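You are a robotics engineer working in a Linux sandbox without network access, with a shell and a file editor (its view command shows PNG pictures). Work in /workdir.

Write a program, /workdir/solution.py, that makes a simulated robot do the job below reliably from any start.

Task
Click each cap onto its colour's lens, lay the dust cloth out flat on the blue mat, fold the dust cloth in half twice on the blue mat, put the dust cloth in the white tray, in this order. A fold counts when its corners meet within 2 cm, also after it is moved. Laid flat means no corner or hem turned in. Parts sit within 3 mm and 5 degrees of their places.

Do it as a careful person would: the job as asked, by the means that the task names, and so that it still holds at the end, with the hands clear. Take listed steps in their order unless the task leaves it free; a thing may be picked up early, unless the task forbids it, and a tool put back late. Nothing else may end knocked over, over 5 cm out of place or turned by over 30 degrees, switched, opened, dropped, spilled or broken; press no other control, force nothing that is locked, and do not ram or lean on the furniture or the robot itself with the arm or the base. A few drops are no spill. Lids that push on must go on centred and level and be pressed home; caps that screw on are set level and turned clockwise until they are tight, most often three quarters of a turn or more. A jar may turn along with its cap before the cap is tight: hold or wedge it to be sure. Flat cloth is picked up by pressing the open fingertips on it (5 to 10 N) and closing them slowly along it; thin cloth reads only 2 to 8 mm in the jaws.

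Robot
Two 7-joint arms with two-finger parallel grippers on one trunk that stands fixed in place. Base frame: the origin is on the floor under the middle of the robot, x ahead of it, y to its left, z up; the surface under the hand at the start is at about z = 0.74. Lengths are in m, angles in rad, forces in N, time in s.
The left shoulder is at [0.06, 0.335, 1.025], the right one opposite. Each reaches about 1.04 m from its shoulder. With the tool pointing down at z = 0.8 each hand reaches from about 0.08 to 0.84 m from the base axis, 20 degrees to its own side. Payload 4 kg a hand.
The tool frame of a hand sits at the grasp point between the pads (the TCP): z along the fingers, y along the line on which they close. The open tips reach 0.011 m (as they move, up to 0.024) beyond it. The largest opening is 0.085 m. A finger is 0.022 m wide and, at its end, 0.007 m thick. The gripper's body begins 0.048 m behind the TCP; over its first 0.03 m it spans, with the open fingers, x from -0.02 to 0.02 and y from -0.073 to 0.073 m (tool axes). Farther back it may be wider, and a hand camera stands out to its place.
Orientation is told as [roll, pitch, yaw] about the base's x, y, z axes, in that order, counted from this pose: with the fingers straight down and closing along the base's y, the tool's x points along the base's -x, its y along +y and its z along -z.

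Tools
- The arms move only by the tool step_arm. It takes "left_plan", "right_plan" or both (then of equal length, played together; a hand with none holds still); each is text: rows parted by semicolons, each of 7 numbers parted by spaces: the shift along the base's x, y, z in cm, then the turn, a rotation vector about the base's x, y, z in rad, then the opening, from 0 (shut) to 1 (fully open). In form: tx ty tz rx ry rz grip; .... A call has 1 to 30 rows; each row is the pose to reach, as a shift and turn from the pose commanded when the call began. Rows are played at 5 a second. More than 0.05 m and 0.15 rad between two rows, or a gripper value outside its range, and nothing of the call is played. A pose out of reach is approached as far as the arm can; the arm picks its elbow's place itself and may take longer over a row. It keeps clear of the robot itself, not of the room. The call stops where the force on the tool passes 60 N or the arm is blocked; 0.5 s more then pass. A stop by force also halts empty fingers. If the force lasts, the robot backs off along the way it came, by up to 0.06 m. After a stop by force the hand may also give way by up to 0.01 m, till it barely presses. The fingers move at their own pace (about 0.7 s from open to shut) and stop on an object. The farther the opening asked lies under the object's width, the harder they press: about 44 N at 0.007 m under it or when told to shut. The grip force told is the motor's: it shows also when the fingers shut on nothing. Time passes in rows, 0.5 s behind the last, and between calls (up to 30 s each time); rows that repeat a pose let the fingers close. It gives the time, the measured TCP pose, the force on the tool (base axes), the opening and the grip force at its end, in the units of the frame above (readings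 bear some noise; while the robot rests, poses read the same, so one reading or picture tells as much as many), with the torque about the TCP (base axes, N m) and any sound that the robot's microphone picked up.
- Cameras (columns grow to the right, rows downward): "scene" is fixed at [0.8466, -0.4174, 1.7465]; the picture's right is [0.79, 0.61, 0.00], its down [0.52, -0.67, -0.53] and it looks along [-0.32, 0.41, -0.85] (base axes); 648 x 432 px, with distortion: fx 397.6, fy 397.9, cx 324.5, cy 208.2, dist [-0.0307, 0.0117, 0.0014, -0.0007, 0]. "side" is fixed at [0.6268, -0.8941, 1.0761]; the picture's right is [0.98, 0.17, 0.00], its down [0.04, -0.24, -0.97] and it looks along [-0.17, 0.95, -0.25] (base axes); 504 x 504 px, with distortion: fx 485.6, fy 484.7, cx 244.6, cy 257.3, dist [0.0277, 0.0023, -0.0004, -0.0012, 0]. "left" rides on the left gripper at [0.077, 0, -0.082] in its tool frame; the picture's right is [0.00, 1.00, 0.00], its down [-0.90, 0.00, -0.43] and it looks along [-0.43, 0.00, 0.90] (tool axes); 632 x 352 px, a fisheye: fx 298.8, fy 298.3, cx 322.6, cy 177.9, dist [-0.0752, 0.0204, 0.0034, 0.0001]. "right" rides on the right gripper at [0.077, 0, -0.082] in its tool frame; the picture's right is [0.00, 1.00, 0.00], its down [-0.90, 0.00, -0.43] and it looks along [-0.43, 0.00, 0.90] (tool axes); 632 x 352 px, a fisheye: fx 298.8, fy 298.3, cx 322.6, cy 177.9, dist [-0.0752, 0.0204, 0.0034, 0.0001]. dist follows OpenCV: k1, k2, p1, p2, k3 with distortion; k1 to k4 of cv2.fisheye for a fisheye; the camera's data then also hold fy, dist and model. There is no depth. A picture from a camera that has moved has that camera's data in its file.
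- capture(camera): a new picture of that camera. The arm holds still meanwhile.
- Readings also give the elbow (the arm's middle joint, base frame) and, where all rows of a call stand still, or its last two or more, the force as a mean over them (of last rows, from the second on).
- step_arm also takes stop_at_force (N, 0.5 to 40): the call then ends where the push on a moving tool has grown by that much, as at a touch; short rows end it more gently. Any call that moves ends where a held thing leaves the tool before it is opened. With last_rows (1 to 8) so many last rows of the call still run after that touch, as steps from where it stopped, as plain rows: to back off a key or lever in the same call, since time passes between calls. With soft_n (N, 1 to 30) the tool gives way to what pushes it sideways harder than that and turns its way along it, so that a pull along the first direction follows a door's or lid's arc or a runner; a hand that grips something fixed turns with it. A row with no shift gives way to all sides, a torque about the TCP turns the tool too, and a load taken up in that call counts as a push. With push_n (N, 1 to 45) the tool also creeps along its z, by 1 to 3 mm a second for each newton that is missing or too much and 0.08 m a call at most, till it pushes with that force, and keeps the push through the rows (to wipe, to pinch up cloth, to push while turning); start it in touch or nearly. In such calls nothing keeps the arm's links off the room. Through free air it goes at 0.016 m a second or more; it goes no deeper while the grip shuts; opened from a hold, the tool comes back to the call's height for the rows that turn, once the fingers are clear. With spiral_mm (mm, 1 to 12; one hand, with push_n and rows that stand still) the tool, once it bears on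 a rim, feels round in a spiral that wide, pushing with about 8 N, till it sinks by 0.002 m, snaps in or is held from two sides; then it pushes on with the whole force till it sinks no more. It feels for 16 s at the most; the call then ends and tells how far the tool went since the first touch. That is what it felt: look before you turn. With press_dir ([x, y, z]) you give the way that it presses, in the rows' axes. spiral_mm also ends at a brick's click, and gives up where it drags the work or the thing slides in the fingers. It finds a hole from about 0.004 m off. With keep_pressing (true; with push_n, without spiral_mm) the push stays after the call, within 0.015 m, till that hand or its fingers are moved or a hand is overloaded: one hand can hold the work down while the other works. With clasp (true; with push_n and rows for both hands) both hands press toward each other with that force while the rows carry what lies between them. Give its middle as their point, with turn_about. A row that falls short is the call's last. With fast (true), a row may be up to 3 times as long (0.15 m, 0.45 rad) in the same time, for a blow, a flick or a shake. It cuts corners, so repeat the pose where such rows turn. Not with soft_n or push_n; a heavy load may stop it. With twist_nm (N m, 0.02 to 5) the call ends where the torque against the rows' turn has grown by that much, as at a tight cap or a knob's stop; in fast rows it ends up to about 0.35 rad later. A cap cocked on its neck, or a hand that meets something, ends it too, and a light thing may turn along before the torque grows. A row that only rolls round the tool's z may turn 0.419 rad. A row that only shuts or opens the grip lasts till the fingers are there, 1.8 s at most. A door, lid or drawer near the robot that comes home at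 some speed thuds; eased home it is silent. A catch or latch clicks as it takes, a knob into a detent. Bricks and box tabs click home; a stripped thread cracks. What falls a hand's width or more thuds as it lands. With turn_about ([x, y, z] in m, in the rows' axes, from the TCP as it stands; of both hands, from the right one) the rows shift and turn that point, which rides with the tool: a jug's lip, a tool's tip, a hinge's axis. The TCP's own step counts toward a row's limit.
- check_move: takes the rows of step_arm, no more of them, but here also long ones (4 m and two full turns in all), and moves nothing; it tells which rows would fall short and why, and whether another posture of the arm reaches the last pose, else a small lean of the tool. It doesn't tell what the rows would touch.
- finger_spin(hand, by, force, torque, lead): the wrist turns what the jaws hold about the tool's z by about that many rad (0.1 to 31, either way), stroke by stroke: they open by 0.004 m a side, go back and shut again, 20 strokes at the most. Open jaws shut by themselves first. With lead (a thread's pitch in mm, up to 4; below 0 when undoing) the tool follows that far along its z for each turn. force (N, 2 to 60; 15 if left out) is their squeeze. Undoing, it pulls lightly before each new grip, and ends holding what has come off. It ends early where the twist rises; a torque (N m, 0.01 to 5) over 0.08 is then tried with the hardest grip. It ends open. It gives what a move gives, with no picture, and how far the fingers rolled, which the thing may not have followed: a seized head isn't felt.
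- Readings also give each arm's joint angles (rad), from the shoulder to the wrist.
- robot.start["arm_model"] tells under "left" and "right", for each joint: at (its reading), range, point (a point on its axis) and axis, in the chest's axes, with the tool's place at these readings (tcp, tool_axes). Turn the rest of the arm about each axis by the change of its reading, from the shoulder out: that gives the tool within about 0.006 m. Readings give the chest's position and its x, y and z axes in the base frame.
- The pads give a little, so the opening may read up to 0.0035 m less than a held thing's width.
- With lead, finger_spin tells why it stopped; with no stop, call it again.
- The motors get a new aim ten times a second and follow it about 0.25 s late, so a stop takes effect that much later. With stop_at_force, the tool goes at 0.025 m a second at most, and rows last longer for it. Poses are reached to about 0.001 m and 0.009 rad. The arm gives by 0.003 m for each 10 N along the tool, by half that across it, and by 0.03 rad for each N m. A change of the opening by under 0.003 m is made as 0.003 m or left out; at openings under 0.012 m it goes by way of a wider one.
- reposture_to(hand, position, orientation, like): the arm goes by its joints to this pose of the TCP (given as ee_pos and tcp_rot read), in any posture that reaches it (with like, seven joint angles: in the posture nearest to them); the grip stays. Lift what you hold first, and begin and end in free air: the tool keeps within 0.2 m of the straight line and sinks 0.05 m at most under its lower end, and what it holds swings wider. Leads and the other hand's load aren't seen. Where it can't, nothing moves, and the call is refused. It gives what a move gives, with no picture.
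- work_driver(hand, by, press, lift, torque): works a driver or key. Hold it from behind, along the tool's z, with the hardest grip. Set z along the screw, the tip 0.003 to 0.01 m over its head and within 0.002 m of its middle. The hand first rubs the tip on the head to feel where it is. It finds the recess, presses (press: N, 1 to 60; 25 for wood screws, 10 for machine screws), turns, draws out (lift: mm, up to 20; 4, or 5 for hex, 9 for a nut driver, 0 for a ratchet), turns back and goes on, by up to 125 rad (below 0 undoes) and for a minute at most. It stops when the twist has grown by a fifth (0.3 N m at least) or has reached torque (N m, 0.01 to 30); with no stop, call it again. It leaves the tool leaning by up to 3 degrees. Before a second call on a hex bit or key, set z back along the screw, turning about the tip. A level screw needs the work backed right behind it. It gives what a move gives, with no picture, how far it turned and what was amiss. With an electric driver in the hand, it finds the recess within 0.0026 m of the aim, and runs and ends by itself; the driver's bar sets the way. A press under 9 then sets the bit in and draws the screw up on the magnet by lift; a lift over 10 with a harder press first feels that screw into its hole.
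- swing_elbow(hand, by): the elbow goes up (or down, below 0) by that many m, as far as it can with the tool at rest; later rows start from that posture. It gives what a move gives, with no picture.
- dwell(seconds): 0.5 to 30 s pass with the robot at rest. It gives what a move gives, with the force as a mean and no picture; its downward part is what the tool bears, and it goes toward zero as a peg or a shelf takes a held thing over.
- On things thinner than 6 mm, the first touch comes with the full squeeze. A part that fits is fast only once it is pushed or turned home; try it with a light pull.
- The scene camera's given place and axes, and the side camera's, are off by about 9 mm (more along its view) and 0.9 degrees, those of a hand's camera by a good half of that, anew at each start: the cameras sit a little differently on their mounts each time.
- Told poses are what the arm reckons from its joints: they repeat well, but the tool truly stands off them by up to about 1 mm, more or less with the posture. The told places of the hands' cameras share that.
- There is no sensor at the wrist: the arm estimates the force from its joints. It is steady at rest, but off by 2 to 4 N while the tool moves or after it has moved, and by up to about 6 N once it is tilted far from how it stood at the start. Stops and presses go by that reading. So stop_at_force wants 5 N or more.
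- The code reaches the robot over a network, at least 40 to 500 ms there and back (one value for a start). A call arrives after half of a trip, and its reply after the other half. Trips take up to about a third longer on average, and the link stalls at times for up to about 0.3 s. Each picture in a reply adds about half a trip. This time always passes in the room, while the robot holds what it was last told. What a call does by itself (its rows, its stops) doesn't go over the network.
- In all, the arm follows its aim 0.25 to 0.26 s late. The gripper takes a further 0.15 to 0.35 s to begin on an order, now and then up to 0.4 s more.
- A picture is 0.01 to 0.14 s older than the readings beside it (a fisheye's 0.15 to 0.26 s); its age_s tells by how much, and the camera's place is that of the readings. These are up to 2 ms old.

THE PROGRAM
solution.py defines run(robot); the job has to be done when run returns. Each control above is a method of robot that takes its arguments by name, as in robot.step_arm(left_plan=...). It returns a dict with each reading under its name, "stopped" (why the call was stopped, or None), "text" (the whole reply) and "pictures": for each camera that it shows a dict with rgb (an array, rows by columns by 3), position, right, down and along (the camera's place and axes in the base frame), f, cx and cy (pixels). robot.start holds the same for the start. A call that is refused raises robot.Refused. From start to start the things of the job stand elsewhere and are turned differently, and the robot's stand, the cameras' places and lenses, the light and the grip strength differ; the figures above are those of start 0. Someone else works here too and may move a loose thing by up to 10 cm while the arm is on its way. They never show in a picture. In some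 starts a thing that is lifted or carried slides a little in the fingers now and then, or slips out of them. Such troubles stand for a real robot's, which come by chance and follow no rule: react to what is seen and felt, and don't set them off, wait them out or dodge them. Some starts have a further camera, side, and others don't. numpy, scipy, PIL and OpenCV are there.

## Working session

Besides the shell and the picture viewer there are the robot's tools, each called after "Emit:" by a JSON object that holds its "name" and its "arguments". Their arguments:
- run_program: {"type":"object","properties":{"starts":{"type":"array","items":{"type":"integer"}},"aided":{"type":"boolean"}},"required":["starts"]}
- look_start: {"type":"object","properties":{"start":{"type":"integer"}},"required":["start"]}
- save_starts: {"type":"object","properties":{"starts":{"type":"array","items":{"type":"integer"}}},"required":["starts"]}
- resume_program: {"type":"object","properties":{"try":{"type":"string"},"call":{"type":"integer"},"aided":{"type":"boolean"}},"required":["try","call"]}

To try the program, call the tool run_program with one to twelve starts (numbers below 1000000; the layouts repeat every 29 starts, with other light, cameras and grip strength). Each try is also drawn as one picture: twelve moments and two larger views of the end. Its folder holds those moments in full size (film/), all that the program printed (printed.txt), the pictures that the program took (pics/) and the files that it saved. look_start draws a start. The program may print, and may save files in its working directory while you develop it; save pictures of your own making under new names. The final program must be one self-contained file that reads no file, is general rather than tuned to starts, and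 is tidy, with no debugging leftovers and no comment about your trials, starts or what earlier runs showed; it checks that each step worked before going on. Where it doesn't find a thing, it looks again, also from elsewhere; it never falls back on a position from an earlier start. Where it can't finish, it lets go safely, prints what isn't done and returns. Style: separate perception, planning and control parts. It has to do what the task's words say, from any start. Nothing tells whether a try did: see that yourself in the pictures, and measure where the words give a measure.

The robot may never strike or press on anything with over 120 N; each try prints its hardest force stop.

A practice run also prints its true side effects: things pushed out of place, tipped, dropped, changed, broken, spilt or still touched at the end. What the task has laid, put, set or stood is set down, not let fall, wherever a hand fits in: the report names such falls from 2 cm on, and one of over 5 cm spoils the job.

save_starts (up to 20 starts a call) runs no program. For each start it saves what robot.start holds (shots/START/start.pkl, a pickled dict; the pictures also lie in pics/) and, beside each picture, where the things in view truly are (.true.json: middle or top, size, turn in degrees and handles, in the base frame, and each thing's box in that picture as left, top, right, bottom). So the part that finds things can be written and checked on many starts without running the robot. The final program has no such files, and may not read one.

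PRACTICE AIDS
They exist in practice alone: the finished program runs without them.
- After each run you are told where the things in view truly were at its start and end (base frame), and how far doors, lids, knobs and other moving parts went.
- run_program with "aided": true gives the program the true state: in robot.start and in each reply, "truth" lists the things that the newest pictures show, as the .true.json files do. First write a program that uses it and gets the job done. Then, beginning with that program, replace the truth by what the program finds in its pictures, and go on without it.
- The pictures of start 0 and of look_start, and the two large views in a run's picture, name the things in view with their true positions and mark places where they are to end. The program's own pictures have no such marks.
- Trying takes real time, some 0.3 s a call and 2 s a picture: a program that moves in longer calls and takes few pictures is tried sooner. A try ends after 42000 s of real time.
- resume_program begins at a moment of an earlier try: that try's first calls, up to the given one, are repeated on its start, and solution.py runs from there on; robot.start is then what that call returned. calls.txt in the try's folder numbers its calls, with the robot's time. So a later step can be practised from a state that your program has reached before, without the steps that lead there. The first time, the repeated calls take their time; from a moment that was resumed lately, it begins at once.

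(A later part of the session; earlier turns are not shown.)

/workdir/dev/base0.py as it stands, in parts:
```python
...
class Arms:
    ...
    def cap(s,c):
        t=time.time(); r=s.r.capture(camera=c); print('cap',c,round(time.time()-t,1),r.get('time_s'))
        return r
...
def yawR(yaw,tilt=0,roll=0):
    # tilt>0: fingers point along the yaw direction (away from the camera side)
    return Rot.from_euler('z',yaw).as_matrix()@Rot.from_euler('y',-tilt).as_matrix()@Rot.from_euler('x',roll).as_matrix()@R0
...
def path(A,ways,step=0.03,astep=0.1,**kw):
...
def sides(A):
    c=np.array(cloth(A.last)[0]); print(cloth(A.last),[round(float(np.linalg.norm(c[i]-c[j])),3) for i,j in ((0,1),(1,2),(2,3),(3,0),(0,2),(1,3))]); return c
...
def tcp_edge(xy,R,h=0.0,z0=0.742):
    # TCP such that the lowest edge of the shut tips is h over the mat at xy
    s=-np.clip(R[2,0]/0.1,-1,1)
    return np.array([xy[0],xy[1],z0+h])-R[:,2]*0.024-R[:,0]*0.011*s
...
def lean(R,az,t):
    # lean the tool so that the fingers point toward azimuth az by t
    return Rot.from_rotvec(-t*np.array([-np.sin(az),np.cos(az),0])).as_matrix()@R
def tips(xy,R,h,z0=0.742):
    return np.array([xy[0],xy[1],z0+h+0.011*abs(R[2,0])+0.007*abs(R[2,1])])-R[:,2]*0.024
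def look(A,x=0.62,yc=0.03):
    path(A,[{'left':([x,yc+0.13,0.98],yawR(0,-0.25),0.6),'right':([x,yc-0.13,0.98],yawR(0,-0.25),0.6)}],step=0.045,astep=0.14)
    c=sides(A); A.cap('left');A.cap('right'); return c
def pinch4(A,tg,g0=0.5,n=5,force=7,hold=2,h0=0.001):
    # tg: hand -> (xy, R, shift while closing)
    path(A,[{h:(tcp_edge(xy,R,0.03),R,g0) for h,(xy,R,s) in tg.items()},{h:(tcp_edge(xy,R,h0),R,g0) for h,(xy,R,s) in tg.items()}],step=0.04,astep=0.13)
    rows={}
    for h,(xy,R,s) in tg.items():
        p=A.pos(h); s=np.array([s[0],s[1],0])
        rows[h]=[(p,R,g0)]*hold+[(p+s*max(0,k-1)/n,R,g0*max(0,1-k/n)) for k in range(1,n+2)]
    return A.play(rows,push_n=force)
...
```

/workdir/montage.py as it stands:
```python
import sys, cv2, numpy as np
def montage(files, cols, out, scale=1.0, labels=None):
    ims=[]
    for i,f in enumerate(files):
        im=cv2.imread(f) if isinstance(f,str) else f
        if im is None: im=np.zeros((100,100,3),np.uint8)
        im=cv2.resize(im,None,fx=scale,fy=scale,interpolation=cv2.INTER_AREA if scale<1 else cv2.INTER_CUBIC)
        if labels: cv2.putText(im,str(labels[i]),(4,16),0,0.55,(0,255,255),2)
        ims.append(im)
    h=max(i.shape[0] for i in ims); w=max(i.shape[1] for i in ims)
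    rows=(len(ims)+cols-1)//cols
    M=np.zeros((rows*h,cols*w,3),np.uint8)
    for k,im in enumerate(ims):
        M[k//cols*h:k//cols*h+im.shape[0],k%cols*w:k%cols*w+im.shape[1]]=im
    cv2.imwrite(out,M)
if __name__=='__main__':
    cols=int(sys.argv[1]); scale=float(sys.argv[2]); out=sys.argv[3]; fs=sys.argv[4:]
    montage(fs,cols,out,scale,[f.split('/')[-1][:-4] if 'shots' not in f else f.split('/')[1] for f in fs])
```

View /workdir/v/m1.png

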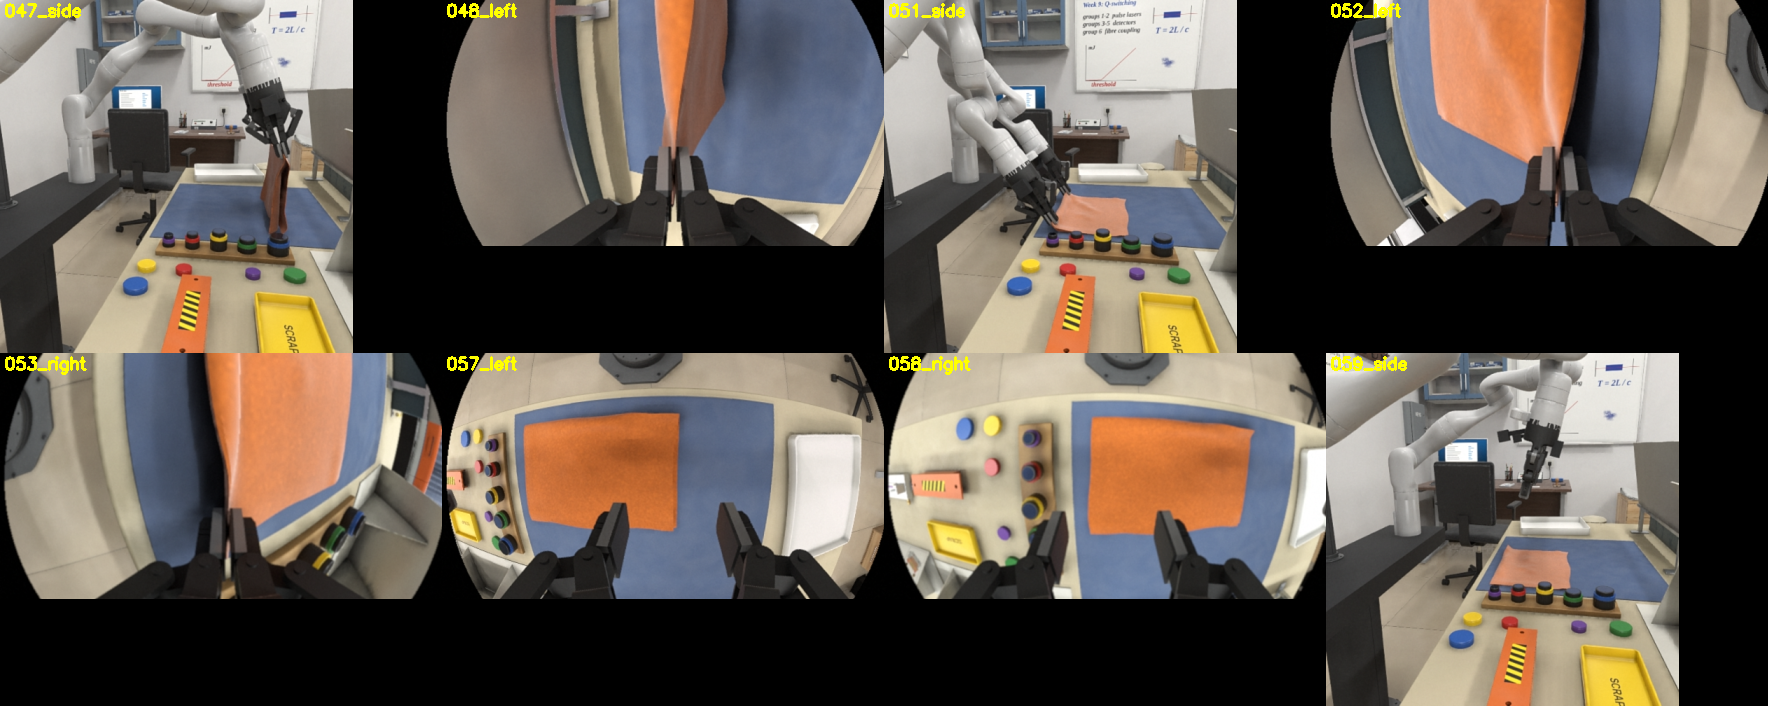

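```bash
cd /workdir; cat >> dev/base0.py <<'E'
def gaps(c):
    return {f'{i}{j}':int(round(1000*np.linalg.norm(c[i]-c[j]))) for i in range(4) for j in range(i)}
E
cat dev/base0.py > solution.py; cat >> solution.py <<'E'
def run(robot):
    A=Arms(robot); A.grip={'left':0.6,'right':0.6}
    c=sides(A)
    s=c[:,:2].mean(0)+[-0.085,0]
    R=yawR(0)
    path(A,[{'left':(tcp_edge(s,R,0.06),R,0.6),'right':([0.56,-0.25,0.88],yawR(0,0),0.6)}],step=0.045,astep=0.145)
    pinch4(A,{'left':(s,R,(0,0))},g0=0.6)
    sides(A)
    def at(y,z,g=0,t=0):
        RR=lean(R,-np.pi/2,t)
        return {'left':(tips([s[0],y],RR,z),RR,g)}
    path(A,[at(s[1],0.16)],step=0.025)
    sides(A); A.cap('side');A.cap('right');A.cap('scene')
    path(A,[at(s[1]+0.08,0.11,0,0.2),at(s[1]+0.18,0.03,0,0.5),at(s[1]+0.22,0.01,0,0.6)],step=0.025)
    sides(A); A.cap('side')
    path(A,[at(s[1]+0.22,0.012,0.3,0.6),at(s[1]+0.25,0.05,0.3,0.6)])
    c=look(A,0.56,0.1); print('GAP',gaps(c))
E
```

```text
(no output)
```

Emit:
{"name": "resume_program", "arguments": {"try": "012_start0", "call": 44, "aided": true}}

```text
start 0: the program ran to its end; ended at 110 s after 13 calls; force stops 0; side effects: none; picture: runs/013_start0/film.png
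truly, at the start (base frame, m): purple lens cap middle [0.678, -0.304, 0.746], turned -99.0 degrees; red lens cap middle [0.549, -0.31, 0.746], turned -93.0 degrees; yellow lens cap middle [0.474, -0.306, 0.746], turned -72.0 degrees; green lens cap middle [0.754, -0.298, 0.746], turned -80.0 degrees; blue lens cap middle [0.472, -0.378, 0.746], turned 99.0 degrees; dust cloth middle [0.632, 0.123, 0.751], its own corners [[0.472, -0.053, 0.743], [0.631, -0.012, 0.743], [0.796, 0.29, 0.761], [0.654, 0.249, 0.743]], 39% lying open; blue mat top [0.675, 0.09, 0.742], turned -90.0 degrees; white tray top [0.618, 0.49, 0.744], turned -83.0 degrees; chamber cover middle [0.58, -0.47, 0.757], turned -90.0 degrees; scrap tray middle [0.72, -0.47, 0.751], turned -90.0 degrees
truly, at the end (base frame, m): purple lens cap middle [0.678, -0.304, 0.746], turned -99.0 degrees; red lens cap middle [0.549, -0.31, 0.746], turned -93.0 degrees; yellow lens cap middle [0.474, -0.306, 0.746], turned -72.0 degrees; green lens cap middle [0.754, -0.298, 0.746], turned -80.0 degrees; blue lens cap middle [0.472, -0.378, 0.746], turned 99.0 degrees; dust cloth middle [0.564, 0.176, 0.754], its own corners [[0.655, 0.104, 0.743], [0.649, 0.113, 0.743], [0.631, 0.097, 0.743], [0.625, 0.084, 0.743]], 26% lying open; blue mat top [0.675, 0.09, 0.742], turned -90.0 degrees; white tray top [0.618, 0.49, 0.744], turned -83.0 degrees; white tray middle [0.618, 0.49, 0.755], turned -83.0 degrees
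([[0.668, -0.132, 0.744], [0.671, 0.164, 0.744], [0.665, 0.17, 0.743], [0.667, -0.126, 0.743]], 0.54, 0.758) [0.296, 0.009, 0.296, 0.006, 0.302, 0.29]
step 1.6 s t 89.0 None [] {'left': ([0.5821, 0.0187, 0.8255], [0.009, 0.002, -0.005], [0.8, 0.4, 1.3], 0.0515), 'right': ([0.5595, -0.2499, 0.8802], [0.002, -0.003, -0.002], [-0.3, 1.2, 1.0], 0.0515)}
step 1.7 s t 90.2 None [] {'left': ([0.583, 0.0187, 0.7668], [-0.007, 0.004, 0.004], [-0.5, -0.2, 2.1], 0.0515)}
step 30.3 s t 98.6 None [] {'left': ([0.5842, 0.0187, 0.7675], [0.002, -0.009, 0.002], [0.4, 0.0, 6.9], 0.0029)}
([[0.653, -0.118, 0.745], [0.653, 0.151, 0.745], [0.646, 0.159, 0.743], [0.654, -0.124, 0.743]], 0.44, 0.793) [0.269, 0.011, 0.283, 0.006, 0.277, 0.275]
step 9.0 s t 100.8 None [] {'left': ([0.5816, 0.0194, 0.9214], [0.0, 0.005, 0.002], [-0.4, -1.7, 0.0], 0.0029)}
([[0.653, -0.001, 0.763], [0.635, 0.035, 0.757], [0.627, 0.046, 0.753], [0.622, -0.001, 0.743]], 0.12, 0.915) [0.041, 0.014, 0.048, 0.037, 0.055, 0.041]
cap side 1.5 None
cap right 2.6 None
cap scene 2.6 None
step 14.9 s t 105.2 None [] {'left': ([0.5826, 0.253, 0.7759], [-0.604, -0.002, 0.0], [-0.2, -1.7, 2.7], 0.0029)}
([[0.65, 0.106, 0.745], [0.649, 0.113, 0.743], [0.631, 0.098, 0.743], [0.624, 0.086, 0.743]], 0.25, 0.781) [0.007, 0.023, 0.014, 0.033, 0.021, 0.037]
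cap side 1.8 None
step 5.5 s t 107.0 None [] {'left': ([0.5827, 0.2822, 0.8157], [-0.599, -0.004, -0.005], [0.4, -1.5, 1.4], 0.0255)}
step 1.9 s t 109.3 None [] {'left': ([0.5597, 0.2298, 0.9807], [0.007, 0.251, 0.0], [-0.3, -1.6, 1.1], 0.0507), 'right': ([0.56, -0.0302, 0.9797], [0.001, 0.251, 0.003], [-1.8, 0.1, 1.0], 0.0515)}
([[0.655, 0.104, 0.743], [0.649, 0.113, 0.743], [0.631, 0.097, 0.743], [0.625, 0.084, 0.743]], 0.26, 0.781) [0.011, 0.024, 0.014, 0.036, 0.025, 0.038]
cap left 1.2 None
cap right 1.1 None
GAP {'10': 11, '20': 25, '21': 24, '30': 36, '31': 38, '32': 14}
```

```bash
cd /workdir; python3 montage.py 3 0.8 v/m1.png $(ls runs/013*/pics/*.png | tail -6); cat runs/013*/calls.txt | tail -14 | tr '\n' ';'
```

```text
44 87.1 s capture;45 89.0 s step_arm;46 90.2 s step_arm;47 98.6 s step_arm;48 100.8 s step_arm;49 101.1 s capture;50 101.5 s capture;51 101.9 s capture;52 105.2 s step_arm;53 105.5 s capture;54 107.0 s step_arm;55 109.3 s step_arm;56 109.5 s capture;57 110.0 s capture;
```

View /workdir/v/m1.png

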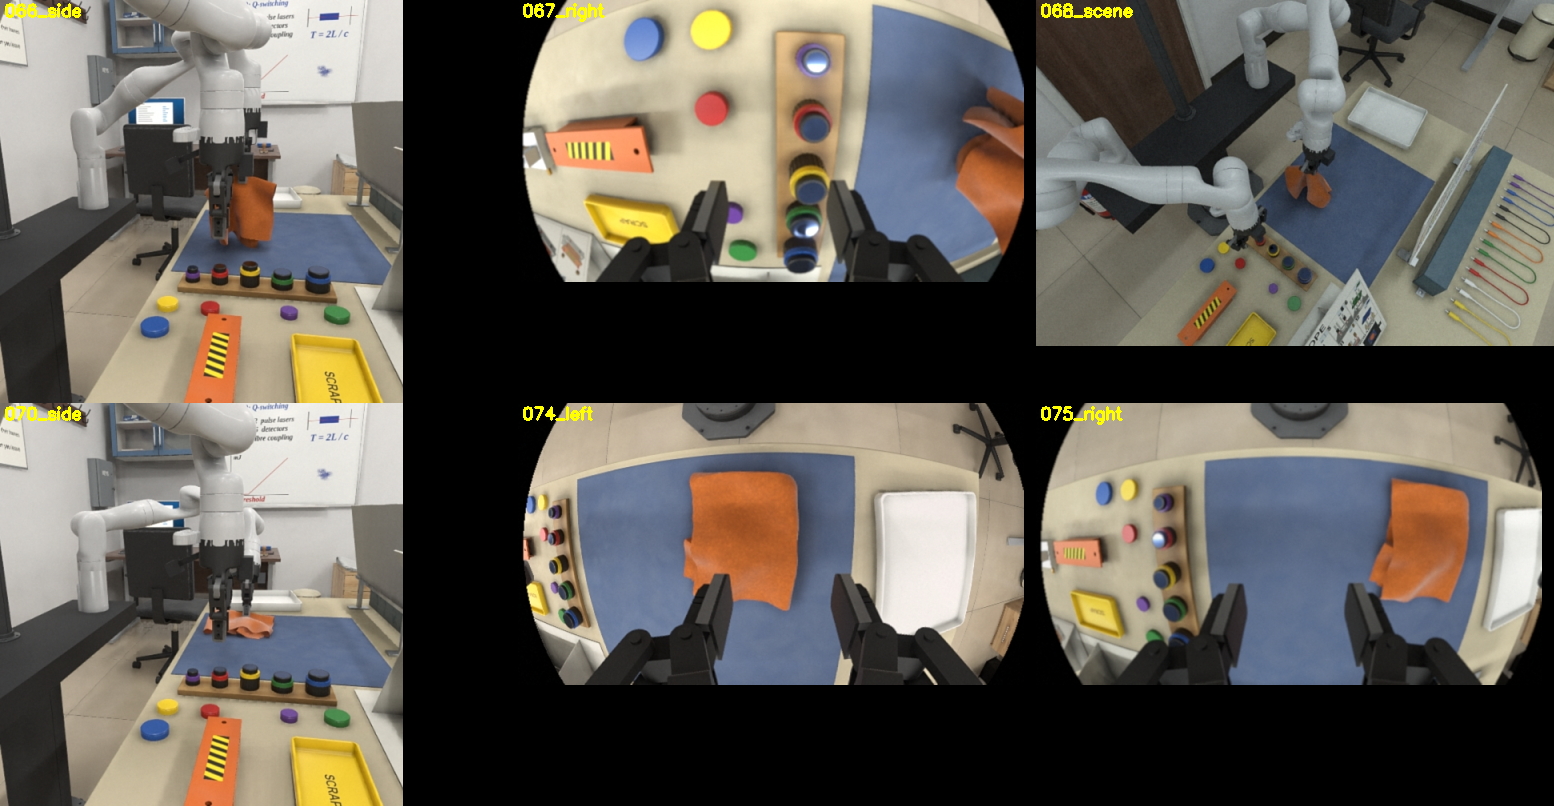

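```bash
cd /workdir; ls; ls runs; cat dev/base0.py; cat dev/cam.py; cat montage.py; cat pv.sh
```

```text
dev
montage.py
pics
pv.sh
runs
shots
solution.py
start0
v
003_start0
004_start0
005_start0
006_start0
007_start0
008_start0
009_start0
010_start0
011_start0
012_start0
013_start0
import time, os, pickle
import numpy as np, cv2
from scipy.spatial.transform import Rotation as Rot, Slerp
R0=np.diag([-1.,1.,-1.])
def rot_of(rpy): return Rot.from_euler('xyz',rpy).as_matrix()@R0
HANDS=('left','right')
class Arms:
    def __init__(s,robot):
        s.r=robot; s.last=robot.start; s.grip={h:min(1,robot.start[h+'_width']/0.085) for h in HANDS}
    def pos(s,h): return np.array(s.last[h+'_ee_pos'],float)
    def R(s,h): return rot_of(s.last[h+'_tcp_rot'])
    def play(s,rows,**kw):
        n=max(len(v) for v in rows.values())
        for i in range(0,n,30):
            plans={}
            for h,v in rows.items():
                v=v+[v[-1]]*(n-len(v))
                p0,Ra=s.pos(h),s.R(h)
                plans[h+'_plan']='; '.join(' '.join('%.4f'%x for x in [*(100*(p-p0)),*Rot.from_matrix(R@Ra.T).as_rotvec(),g]) for p,R,g in v[i:i+30])
                s.grip[h]=v[i:i+30][-1][2]
            t=time.time()
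            s.last=s.r.step_arm(**plans,**kw)
            print('step',round(time.time()-t,1),'s t',s.last['time_s'],s.last['stopped'],list(s.last.get('pictures',{})),{h:(s.last[h+'_ee_pos'],s.last[h+'_tcp_rot'],s.last[h+'_force'],s.last[h+'_width']) for h in rows})
            if s.last['stopped']: break
        return s.last
    def move(s,step=0.04,astep=0.13,**tg):
        kw={k:tg.pop(k) for k in list(tg) if k not in HANDS}
        n=1
        for h,(p,R,g) in tg.items():
            n=max(n,np.linalg.norm(np.array(p)-s.pos(h))/step,Rot.from_matrix(R@s.R(h).T).magnitude()/astep)
        n=int(np.ceil(n)); rows={}
        for h,(p,R,g) in tg.items():
            p0,Ra=s.pos(h),s.R(h); rv=Rot.from_matrix(R@Ra.T).as_rotvec()
            rows[h]=[(p0+(np.array(p)-p0)*k/n,Rot.from_rotvec(rv*k/n).as_matrix()@Ra,s.grip[h] if g is None else g) for k in range(1,n+1)]
        return s.play(rows,**kw)
    def cap(s,c):
        t=time.time(); r=s.r.capture(camera=c); print('cap',c,round(time.time()-t,1),r.get('time_s'))
        return r
def truth(r):
    return {t['name']:t for t in (r.get('truth') or [])}
def cloth(r):
    c=truth(r).get('dust cloth')
    return c and (c['own_corners'],c['lies_open'],c['top_z'])
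def yawR(yaw,tilt=0,roll=0):
    # tilt>0: fingers point along the yaw direction (away from the camera side)
    return Rot.from_euler('z',yaw).as_matrix()@Rot.from_euler('y',-tilt).as_matrix()@Rot.from_euler('x',roll).as_matrix()@R0
def pinch(A,h,xy,R,g0,n=6,force=7,z0=0.742):
    z=R[:,2]
    tip=np.array([xy[0],xy[1],z0])
    A.move(**{h:(tip-z*0.023+[0,0,0.04],R,g0)})
    A.move(**{h:(tip-z*0.023+[0,0,0.004],R,g0)})
    p=A.pos(h)
    rows=[(p,R,g0)]*4+[(p,R,g0*(1-k/n)) for k in range(1,n+1)]+[(p,R,0)]*2
    r=A.play({h:rows},push_n=force)
    print(r['text'].split('time_s')[0], r[h+'_grip_force'])
    return r
def path(A,ways,step=0.03,astep=0.1,**kw):
    # ways: list of {hand:(p,R,g)}
    cur={h:(A.pos(h),A.R(h),A.grip[h]) for h in ways[0]}
    rows={h:[] for h in cur}
    for w in ways:
        n=1
        for h,(p,R,g) in w.items():
            n=max(n,np.linalg.norm(np.array(p)-cur[h][0])/step,Rot.from_matrix(R@cur[h][1].T).magnitude()/astep)
        n=int(np.ceil(n))
        for h,(p,R,g) in w.items():
            p0,Ra,g0=cur[h]; rv=Rot.from_matrix(R@Ra.T).as_rotvec()
            rows[h]+=[(p0+(np.array(p)-p0)*k/n,Rot.from_rotvec(rv*k/n).as_matrix()@Ra,g) for k in range(1,n+1)]
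            cur[h]=(np.array(p,float),R,g)
    return A.play(rows,**kw)
def sides(A):
    c=np.array(cloth(A.last)[0]); print(cloth(A.last),[round(float(np.linalg.norm(c[i]-c[j])),3) for i,j in ((0,1),(1,2),(2,3),(3,0),(0,2),(1,3))]); return c
SH={'left':np.array([0.06,0.335,1.025]),'right':np.array([0.06,-0.335,1.025])}
def reach(h,p,R): return np.linalg.norm(np.array(p)-0.309*R[:,2]-SH[h])
def u(a): return np.array([np.cos(a),np.sin(a)])
def tcp_at(xy,R,h=0.0,z0=0.742):
    # TCP for shut tips whose lowest edge is h over the mat at xy
    z=R[:,2]; low=0.011*abs(R[2,0])
    return np.array([xy[0],xy[1],z0+h+low])-z*0.024
def pinch2(A,tg,g0=0.4,n=3,force=7):
    path(A,[{h:(tcp_at(xy,R,0.045),R,g0) for h,(xy,R) in tg.items()},{h:(tcp_at(xy,R,0.002),R,g0) for h,(xy,R) in tg.items()}],step=0.04,astep=0.13)
    rows={}
    for h,(xy,R) in tg.items():
        p=A.pos(h); print(h,'reach',reach(h,p,R))
        rows[h]=[(p,R,g0)]*3+[(p,R,g0*(1-k/n)) for k in range(1,n+1)]
    r=A.play(rows,push_n=force)
    print(r['text'].split('time_s')[0])
    return r
def rel(A,h,c): return np.round(1000*A.R(h).T@(np.array(c)-A.pos(h)),0)
def tcp_edge(xy,R,h=0.0,z0=0.742):
    # TCP such that the lowest edge of the shut tips is h over the mat at xy
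    s=-np.clip(R[2,0]/0.1,-1,1)
    return np.array([xy[0],xy[1],z0+h])-R[:,2]*0.024-R[:,0]*0.011*s
def pinch3(A,tg,g0=0.4,n=3,force=7,hold=2,h0=0.001):
    path(A,[{h:(tcp_edge(xy,R,0.03),R,g0) for h,(xy,R) in tg.items()},{h:(tcp_edge(xy,R,h0),R,g0) for h,(xy,R) in tg.items()}],step=0.04,astep=0.13)
    rows={}
    for h,(xy,R) in tg.items():
        p=A.pos(h)
        rows[h]=[(p,R,g0)]*hold+[(p,R,g0*(1-k/n)) for k in range(1,n+1)]
    return A.play(rows,push_n=force)
def lean(R,az,t):
    # lean the tool so that the fingers point toward azimuth az by t
    return Rot.from_rotvec(-t*np.array([-np.sin(az),np.cos(az),0])).as_matrix()@R
def tips(xy,R,h,z0=0.742):
    return np.array([xy[0],xy[1],z0+h+0.011*abs(R[2,0])+0.007*abs(R[2,1])])-R[:,2]*0.024
def look(A,x=0.62,yc=0.03):
    path(A,[{'left':([x,yc+0.13,0.98],yawR(0,-0.25),0.6),'right':([x,yc-0.13,0.98],yawR(0,-0.25),0.6)}],step=0.045,astep=0.14)
    c=sides(A); A.cap('left');A.cap('right'); return c
def pinch4(A,tg,g0=0.5,n=5,force=7,hold=2,h0=0.001):
    # tg: hand -> (xy, R, shift while closing)
    path(A,[{h:(tcp_edge(xy,R,0.03),R,g0) for h,(xy,R,s) in tg.items()},{h:(tcp_edge(xy,R,h0),R,g0) for h,(xy,R,s) in tg.items()}],step=0.04,astep=0.13)
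    rows={}
    for h,(xy,R,s) in tg.items():
        p=A.pos(h); s=np.array([s[0],s[1],0])
        rows[h]=[(p,R,g0)]*hold+[(p+s*max(0,k-1)/n,R,g0*max(0,1-k/n)) for k in range(1,n+2)]
    return A.play(rows,push_n=force)
def wipe(A,h,xy,d,R,force=3):
    path(A,[{h:(tcp_edge(xy,R,0.03),R,0)},{h:(tcp_edge(xy,R,0.001),R,0)}],step=0.04,astep=0.13)
    p=A.pos(h); d=np.array([d[0],d[1],0]); n=int(np.linalg.norm(d)/0.012)+1
    A.play({h:[(p,R,0)]+[(p+d*k/n,R,0) for k in range(1,n+1)]},push_n=force)
    path(A,[{h:(A.pos(h)+[0,0,0.03],R,0)}])
def gaps(c):
    return {f'{i}{j}':int(round(1000*np.linalg.norm(c[i]-c[j]))) for i in range(4) for j in range(i)}
import numpy as np, cv2, json
def load(f):
    d=json.load(open(f[:-4]+'.json')); d['rgb']=cv2.imread(f)[:,:,::-1].copy(); return d
def ray(d,uv):
    K=np.array([[d['f'],0,d['cx']],[0,d['fy'],d['cy']],[0,0,1.]]); uv=np.array(uv,float).reshape(-1,1,2)
    if d['model']=='fisheye': n=cv2.fisheye.undistortPoints(uv,K,np.array(d['dist'],float))
    else: n=cv2.undistortPoints(uv,K,np.array(d['dist'],float))
    n=n.reshape(-1,2); v=n[:,:1]*np.array(d['right'])+n[:,1:]*np.array(d['down'])+np.array(d['along'])
    return v/np.linalg.norm(v,axis=1,keepdims=True)
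def tri(obs):
    A=np.zeros((3,3));b=np.zeros(3)
    for d,uv in obs:
        v=ray(d,uv)[0];P=np.eye(3)-np.outer(v,v);A+=P;b+=P@np.array(d['position'])
    return np.linalg.solve(A,b)
def onz(d,uv,z):
    v=ray(d,uv);p=np.array(d['position']);return p+v*((z-p[2])/v[:,2:])
def project(d,P):
    P=np.asarray(P,float); q=(P-np.array(d['position']))@np.array([d['right'],d['down'],d['along']]).T
    k=d['dist']
    if d['model']=='fisheye':
        r=np.hypot(q[...,0],q[...,1]); th=np.arctan2(r,q[...,2]); t2=th*th
        s=th*(1+t2*(k[0]+t2*(k[1]+t2*(k[2]+t2*k[3]))))/np.maximum(r,1e-9); x,y=q[...,0]*s,q[...,1]*s
    else:
        x,y=q[...,0]/q[...,2],q[...,1]/q[...,2]; r2=x*x+y*y; s=1+r2*(k[0]+r2*(k[1]+r2*k[4]))
        x,y=x*s+2*k[2]*x*y+k[3]*(r2+2*x*x),y*s+k[2]*(r2+2*y*y)+2*k[3]*x*y
    return np.stack([d['cx']+d['f']*x,d['cy']+d['fy']*y],-1)
def ortho(d,x0,x1,y0,y1,res=0.001,z=0.744):
    # rows: x, cols: y (as the hand camera sees it)
    X,Y=np.meshgrid(np.arange(x0,x1,res),np.arange(y0,y1,res),indexing='ij')
    uv=project(d,np.stack([X,Y,np.full_like(X,z)],-1)).astype(np.float32)
    return cv2.remap(d['rgb'],uv[...,0],uv[...,1],cv2.INTER_CUBIC)
import sys, cv2, numpy as np
def montage(files, cols, out, scale=1.0, labels=None):
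    ims=[]
    for i,f in enumerate(files):
        im=cv2.imread(f) if isinstance(f,str) else f
        if im is None: im=np.zeros((100,100,3),np.uint8)
        im=cv2.resize(im,None,fx=scale,fy=scale,interpolation=cv2.INTER_AREA if scale<1 else cv2.INTER_CUBIC)
        if labels: cv2.putText(im,str(labels[i]),(4,16),0,0.55,(0,255,255),2)
        ims.append(im)
    h=max(i.shape[0] for i in ims); w=max(i.shape[1] for i in ims)
    rows=(len(ims)+cols-1)//cols
    M=np.zeros((rows*h,cols*w,3),np.uint8)
    for k,im in enumerate(ims):
        M[k//cols*h:k//cols*h+im.shape[0],k%cols*w:k%cols*w+im.shape[1]]=im
    cv2.imwrite(out,M)
if __name__=='__main__':
    cols=int(sys.argv[1]); scale=float(sys.argv[2]); out=sys.argv[3]; fs=sys.argv[4:]
    montage(fs,cols,out,scale,[f.split('/')[-1][:-4] if 'shots' not in f else f.split('/')[1] for f in fs])
#!/bin/bash
# montage of a run's own pictures: pv.sh run [cols] [scale] [pattern]
d=$(ls -d runs/$1* | tail -1)
python3 montage.py ${2:-3} ${3:-1} v/m1.png $(ls $d/pics/*.png | grep -v /000_ | grep -E "${4:-.}")
```

View /workdir/start0/pics/000_scene.png

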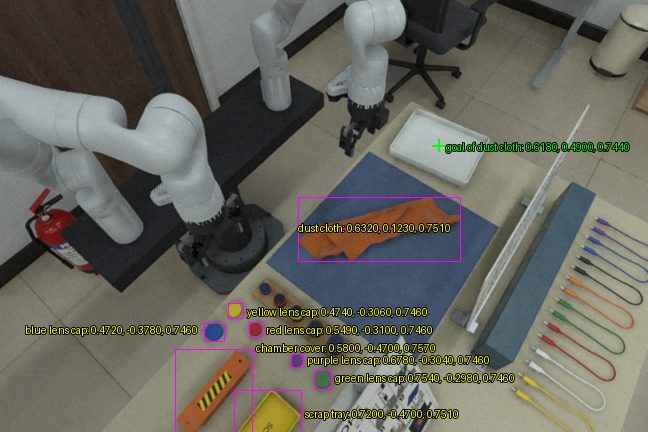

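```bash
cd /workdir; sed -n '/^def run/,$p' solution.py; ls runs/012_start0 runs/012_start0/pics; tail -30 runs/012_start0/printed.txt | cut -c1-330; tail -8 runs/012_start0/calls.txt | cut -c1-200
```

```text
def run(robot):
    A=Arms(robot); A.grip={'left':0.6,'right':0.6}
    c=sides(A)
    s=c[:,:2].mean(0)+[-0.085,0]
    R=yawR(0)
    path(A,[{'left':(tcp_edge(s,R,0.06),R,0.6),'right':([0.56,-0.25,0.88],yawR(0,0),0.6)}],step=0.045,astep=0.145)
    pinch4(A,{'left':(s,R,(0,0))},g0=0.6)
    sides(A)
    def at(y,z,g=0,t=0):
        RR=lean(R,-np.pi/2,t)
        return {'left':(tips([s[0],y],RR,z),RR,g)}
    path(A,[at(s[1],0.16)],step=0.025)
    sides(A); A.cap('side');A.cap('right');A.cap('scene')
    path(A,[at(s[1]+0.08,0.11,0,0.2),at(s[1]+0.18,0.03,0,0.5),at(s[1]+0.22,0.01,0,0.6)],step=0.025)
    sides(A); A.cap('side')
    path(A,[at(s[1]+0.22,0.012,0.3,0.6),at(s[1]+0.25,0.05,0.3,0.6)])
    c=look(A,0.56,0.1); print('GAP',gaps(c))
runs/012_start0:
calls.txt
film
film.png
pics
printed.txt
solution.py

runs/012_start0/pics:
047_side.json
047_side.png
048_left.json
048_left.png
051_side.json
051_side.png
052_left.json
052_left.png
053_right.json
053_right.png
057_left.json
057_left.png
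058_right.json
058_right.png
059_side.json
059_side.png
([[0.876, -0.101, 0.743], [0.844, 0.191, 0.743], [0.455, 0.154, 0.743], [0.483, -0.141, 0.743]], 1.0, 0.747) [0.294, 0.391, 0.296, 0.395, 0.492, 0.49]
step 2.8 s t 60.5 None [] {'left': ([0.651, 0.1528, 0.8252], [0.004, -0.003, 1.677], [0.9, -0.3, 1.1], 0.0468), 'right': ([0.6777, -0.1015, 0.8257], [0.002, -0.002, -1.469], [-1.8, 0.4, 0.6], 0.0468)}
step 1.9 s t 61.7 None [] {'left': ([0.6525, 0.1518, 0.7681], [0.0, -0.002, 1.662], [0.0, -0.7, 0.8], 0.0468), 'right': ([0.678, -0.1013, 0.7679], [-0.002, 0.005, -1.47], [0.0, 0.3, 0.1], 0.0468)}
step 29.8 s t 70.1 None [] {'left': ([0.6536, 0.1515, 0.7672], [-0.005, 0.002, 1.672], [-1.7, -1.0, 8.9], 0.0023), 'right': ([0.6787, -0.1002, 0.7674], [0.002, -0.004, -1.479], [-1.4, 1.0, 7.3], 0.0023)}
([[0.857, -0.107, 0.743], [0.83, 0.187, 0.743], [0.472, 0.154, 0.743], [0.508, -0.143, 0.743]], 0.91, 0.763) [0.295, 0.36, 0.299, 0.351, 0.465, 0.461]
step 14.4 s t 73.3 None [] {'left': ([0.7404, 0.148, 0.9526], [-0.346, -0.002, 1.569], [-1.1, -0.9, -1.6], 0.0023), 'right': ([0.7405, -0.1089, 0.9535], [0.344, 0.001, -1.568], [0.5, 0.4, 0.2], 0.0023)}
([[0.748, -0.132, 0.757], [0.747, 0.162, 0.753], [0.744, 0.166, 0.746], [0.725, -0.118, 0.75]], 0.1, 0.945) [0.294, 0.009, 0.285, 0.028, 0.298, 0.281]
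cap side 1.8 None
cap left 3.1 None
step 20.8 s t 78.3 None [] {'left': ([0.4765, 0.148, 0.7756], [-0.6, 0.001, 1.573], [-1.2, -2.2, -0.8], 0.0023), 'right': ([0.4763, -0.1063, 0.7752], [0.6, -0.002, -1.567], [-0.8, 1.5, 0.9], 0.0023)}
([[0.669, -0.132, 0.744], [0.671, 0.164, 0.744], [0.665, 0.17, 0.743], [0.667, -0.126, 0.743]], 0.52, 0.769) [0.296, 0.009, 0.296, 0.006, 0.302, 0.29]
cap side 2.7 None
cap left 3.5 None
cap right 3.3 None
step 6.8 s t 81.0 None [] {'left': ([0.4462, 0.1472, 0.8154], [-0.599, 0.002, 1.572], [0.6, -1.6, -1.3], 0.0255), 'right': ([0.4465, -0.1082, 0.8153], [0.601, 0.002, -1.576], [-0.8, -0.6, -0.2], 0.0255)}
step 3.8 s t 86.0 None [] {'left': ([0.5602, 0.1605, 0.9811], [-0.005, 0.25, -0.004], [-0.2, 0.4, 1.4], 0.0515), 'right': ([0.5597, -0.0999, 0.9806], [0.006, 0.256, 0.005], [-0.1, -1.2, 1.3], 0.0515)}
([[0.668, -0.132, 0.744], [0.671, 0.164, 0.744], [0.665, 0.17, 0.743], [0.667, -0.126, 0.743]], 0.54, 0.758) [0.296, 0.009, 0.296, 0.006, 0.302, 0.29]
cap left 1.3 None
cap right 1.0 None
cap side 1.0 None
GAP [ 1. -6.  1.] [ 6. -6.  1.]
37 78.5 s capture
38 78.9 s capture
39 79.3 s capture
40 81.0 s step_arm
41 86.0 s step_arm
42 86.3 s capture
43 86.7 s capture
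44 87.1 s capture
```

```bash
cd /workdir; cat shots/0/pics/000_scene.true.json | head -120 | tr -d ' \n' | cut -c1-3000
```

```text
{"time_s":0.0,"things":[{"name":"purplelenscap","centre":[0.678,-0.304,0.746],"size":[0.028,0.028,0.012],"yaw":-99.0,"tilt":0,"foot_top_z":[0.74,0.752],"box":[291,354,303,367]},{"name":"redlenscap","centre":[0.549,-0.31,0.746],"size":[0.032,0.032,0.012],"yaw":-93.0,"tilt":0,"foot_top_z":[0.74,0.752],"box":[249,322,262,336]},{"name":"yellowlenscap","centre":[0.474,-0.306,0.746],"size":[0.036,0.036,0.012],"yaw":-72.0,"tilt":0,"foot_top_z":[0.74,0.752],"box":[228,303,243,318]},{"name":"greenlenscap","centre":[0.754,-0.298,0.746],"size":[0.04,0.04,0.012],"yaw":-80.0,"tilt":0,"foot_top_z":[0.74,0.752],"box":[314,370,331,389]},{"name":"bluelenscap","centre":[0.472,-0.378,0.746],"size":[0.044,0.044,0.012],"yaw":99.0,"tilt":0,"foot_top_z":[0.74,0.752],"box":[204,323,224,341]},{"name":"dustcloth","centre":[0.632,0.123,0.751],"corners":[[0.691,0.296,0.749],[0.472,-0.053,0.743],[0.557,-0.065,0.75],[0.803,0.276,0.755]],"top_z":0.775,"own_corners":[[0.472,-0.053,0.743],[0.631,-0.012,0.743],[0.796,0.29,0.761],[0.654,0.249,0.743]],"lies_open":0.39,"box":[298,197,460,261]},{"name":"bluemat","top":[0.675,0.09,0.742],"size":[0.5,0.46],"yaw":-90.0},{"name":"whitetray","top":[0.618,0.49,0.744],"size":[0.205,0.255],"yaw":-83.0},{"name":"chambercover","centre":[0.58,-0.47,0.757],"size":[0.188,0.05,0.035],"yaw":-90.0,"tilt":0,"foot_top_z":[0.74,0.775],"box":[175,349,252,436]},{"name":"scraptray","centre":[0.72,-0.47,0.751],"size":[0.165,0.09,0.022],"yaw":-90.0,"tilt":0,"foot_top_z":[0.74,0.762],"box":[234,390,301,436]}]}
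```

```bash
cd /workdir; python3 montage.py 2 0.8 v/m1.png runs/012_start0/pics/047_side.png runs/012_start0/pics/051_side.png runs/012_start0/pics/057_left.png runs/012_start0/pics/058_right.png
```

```text
(no output)
```

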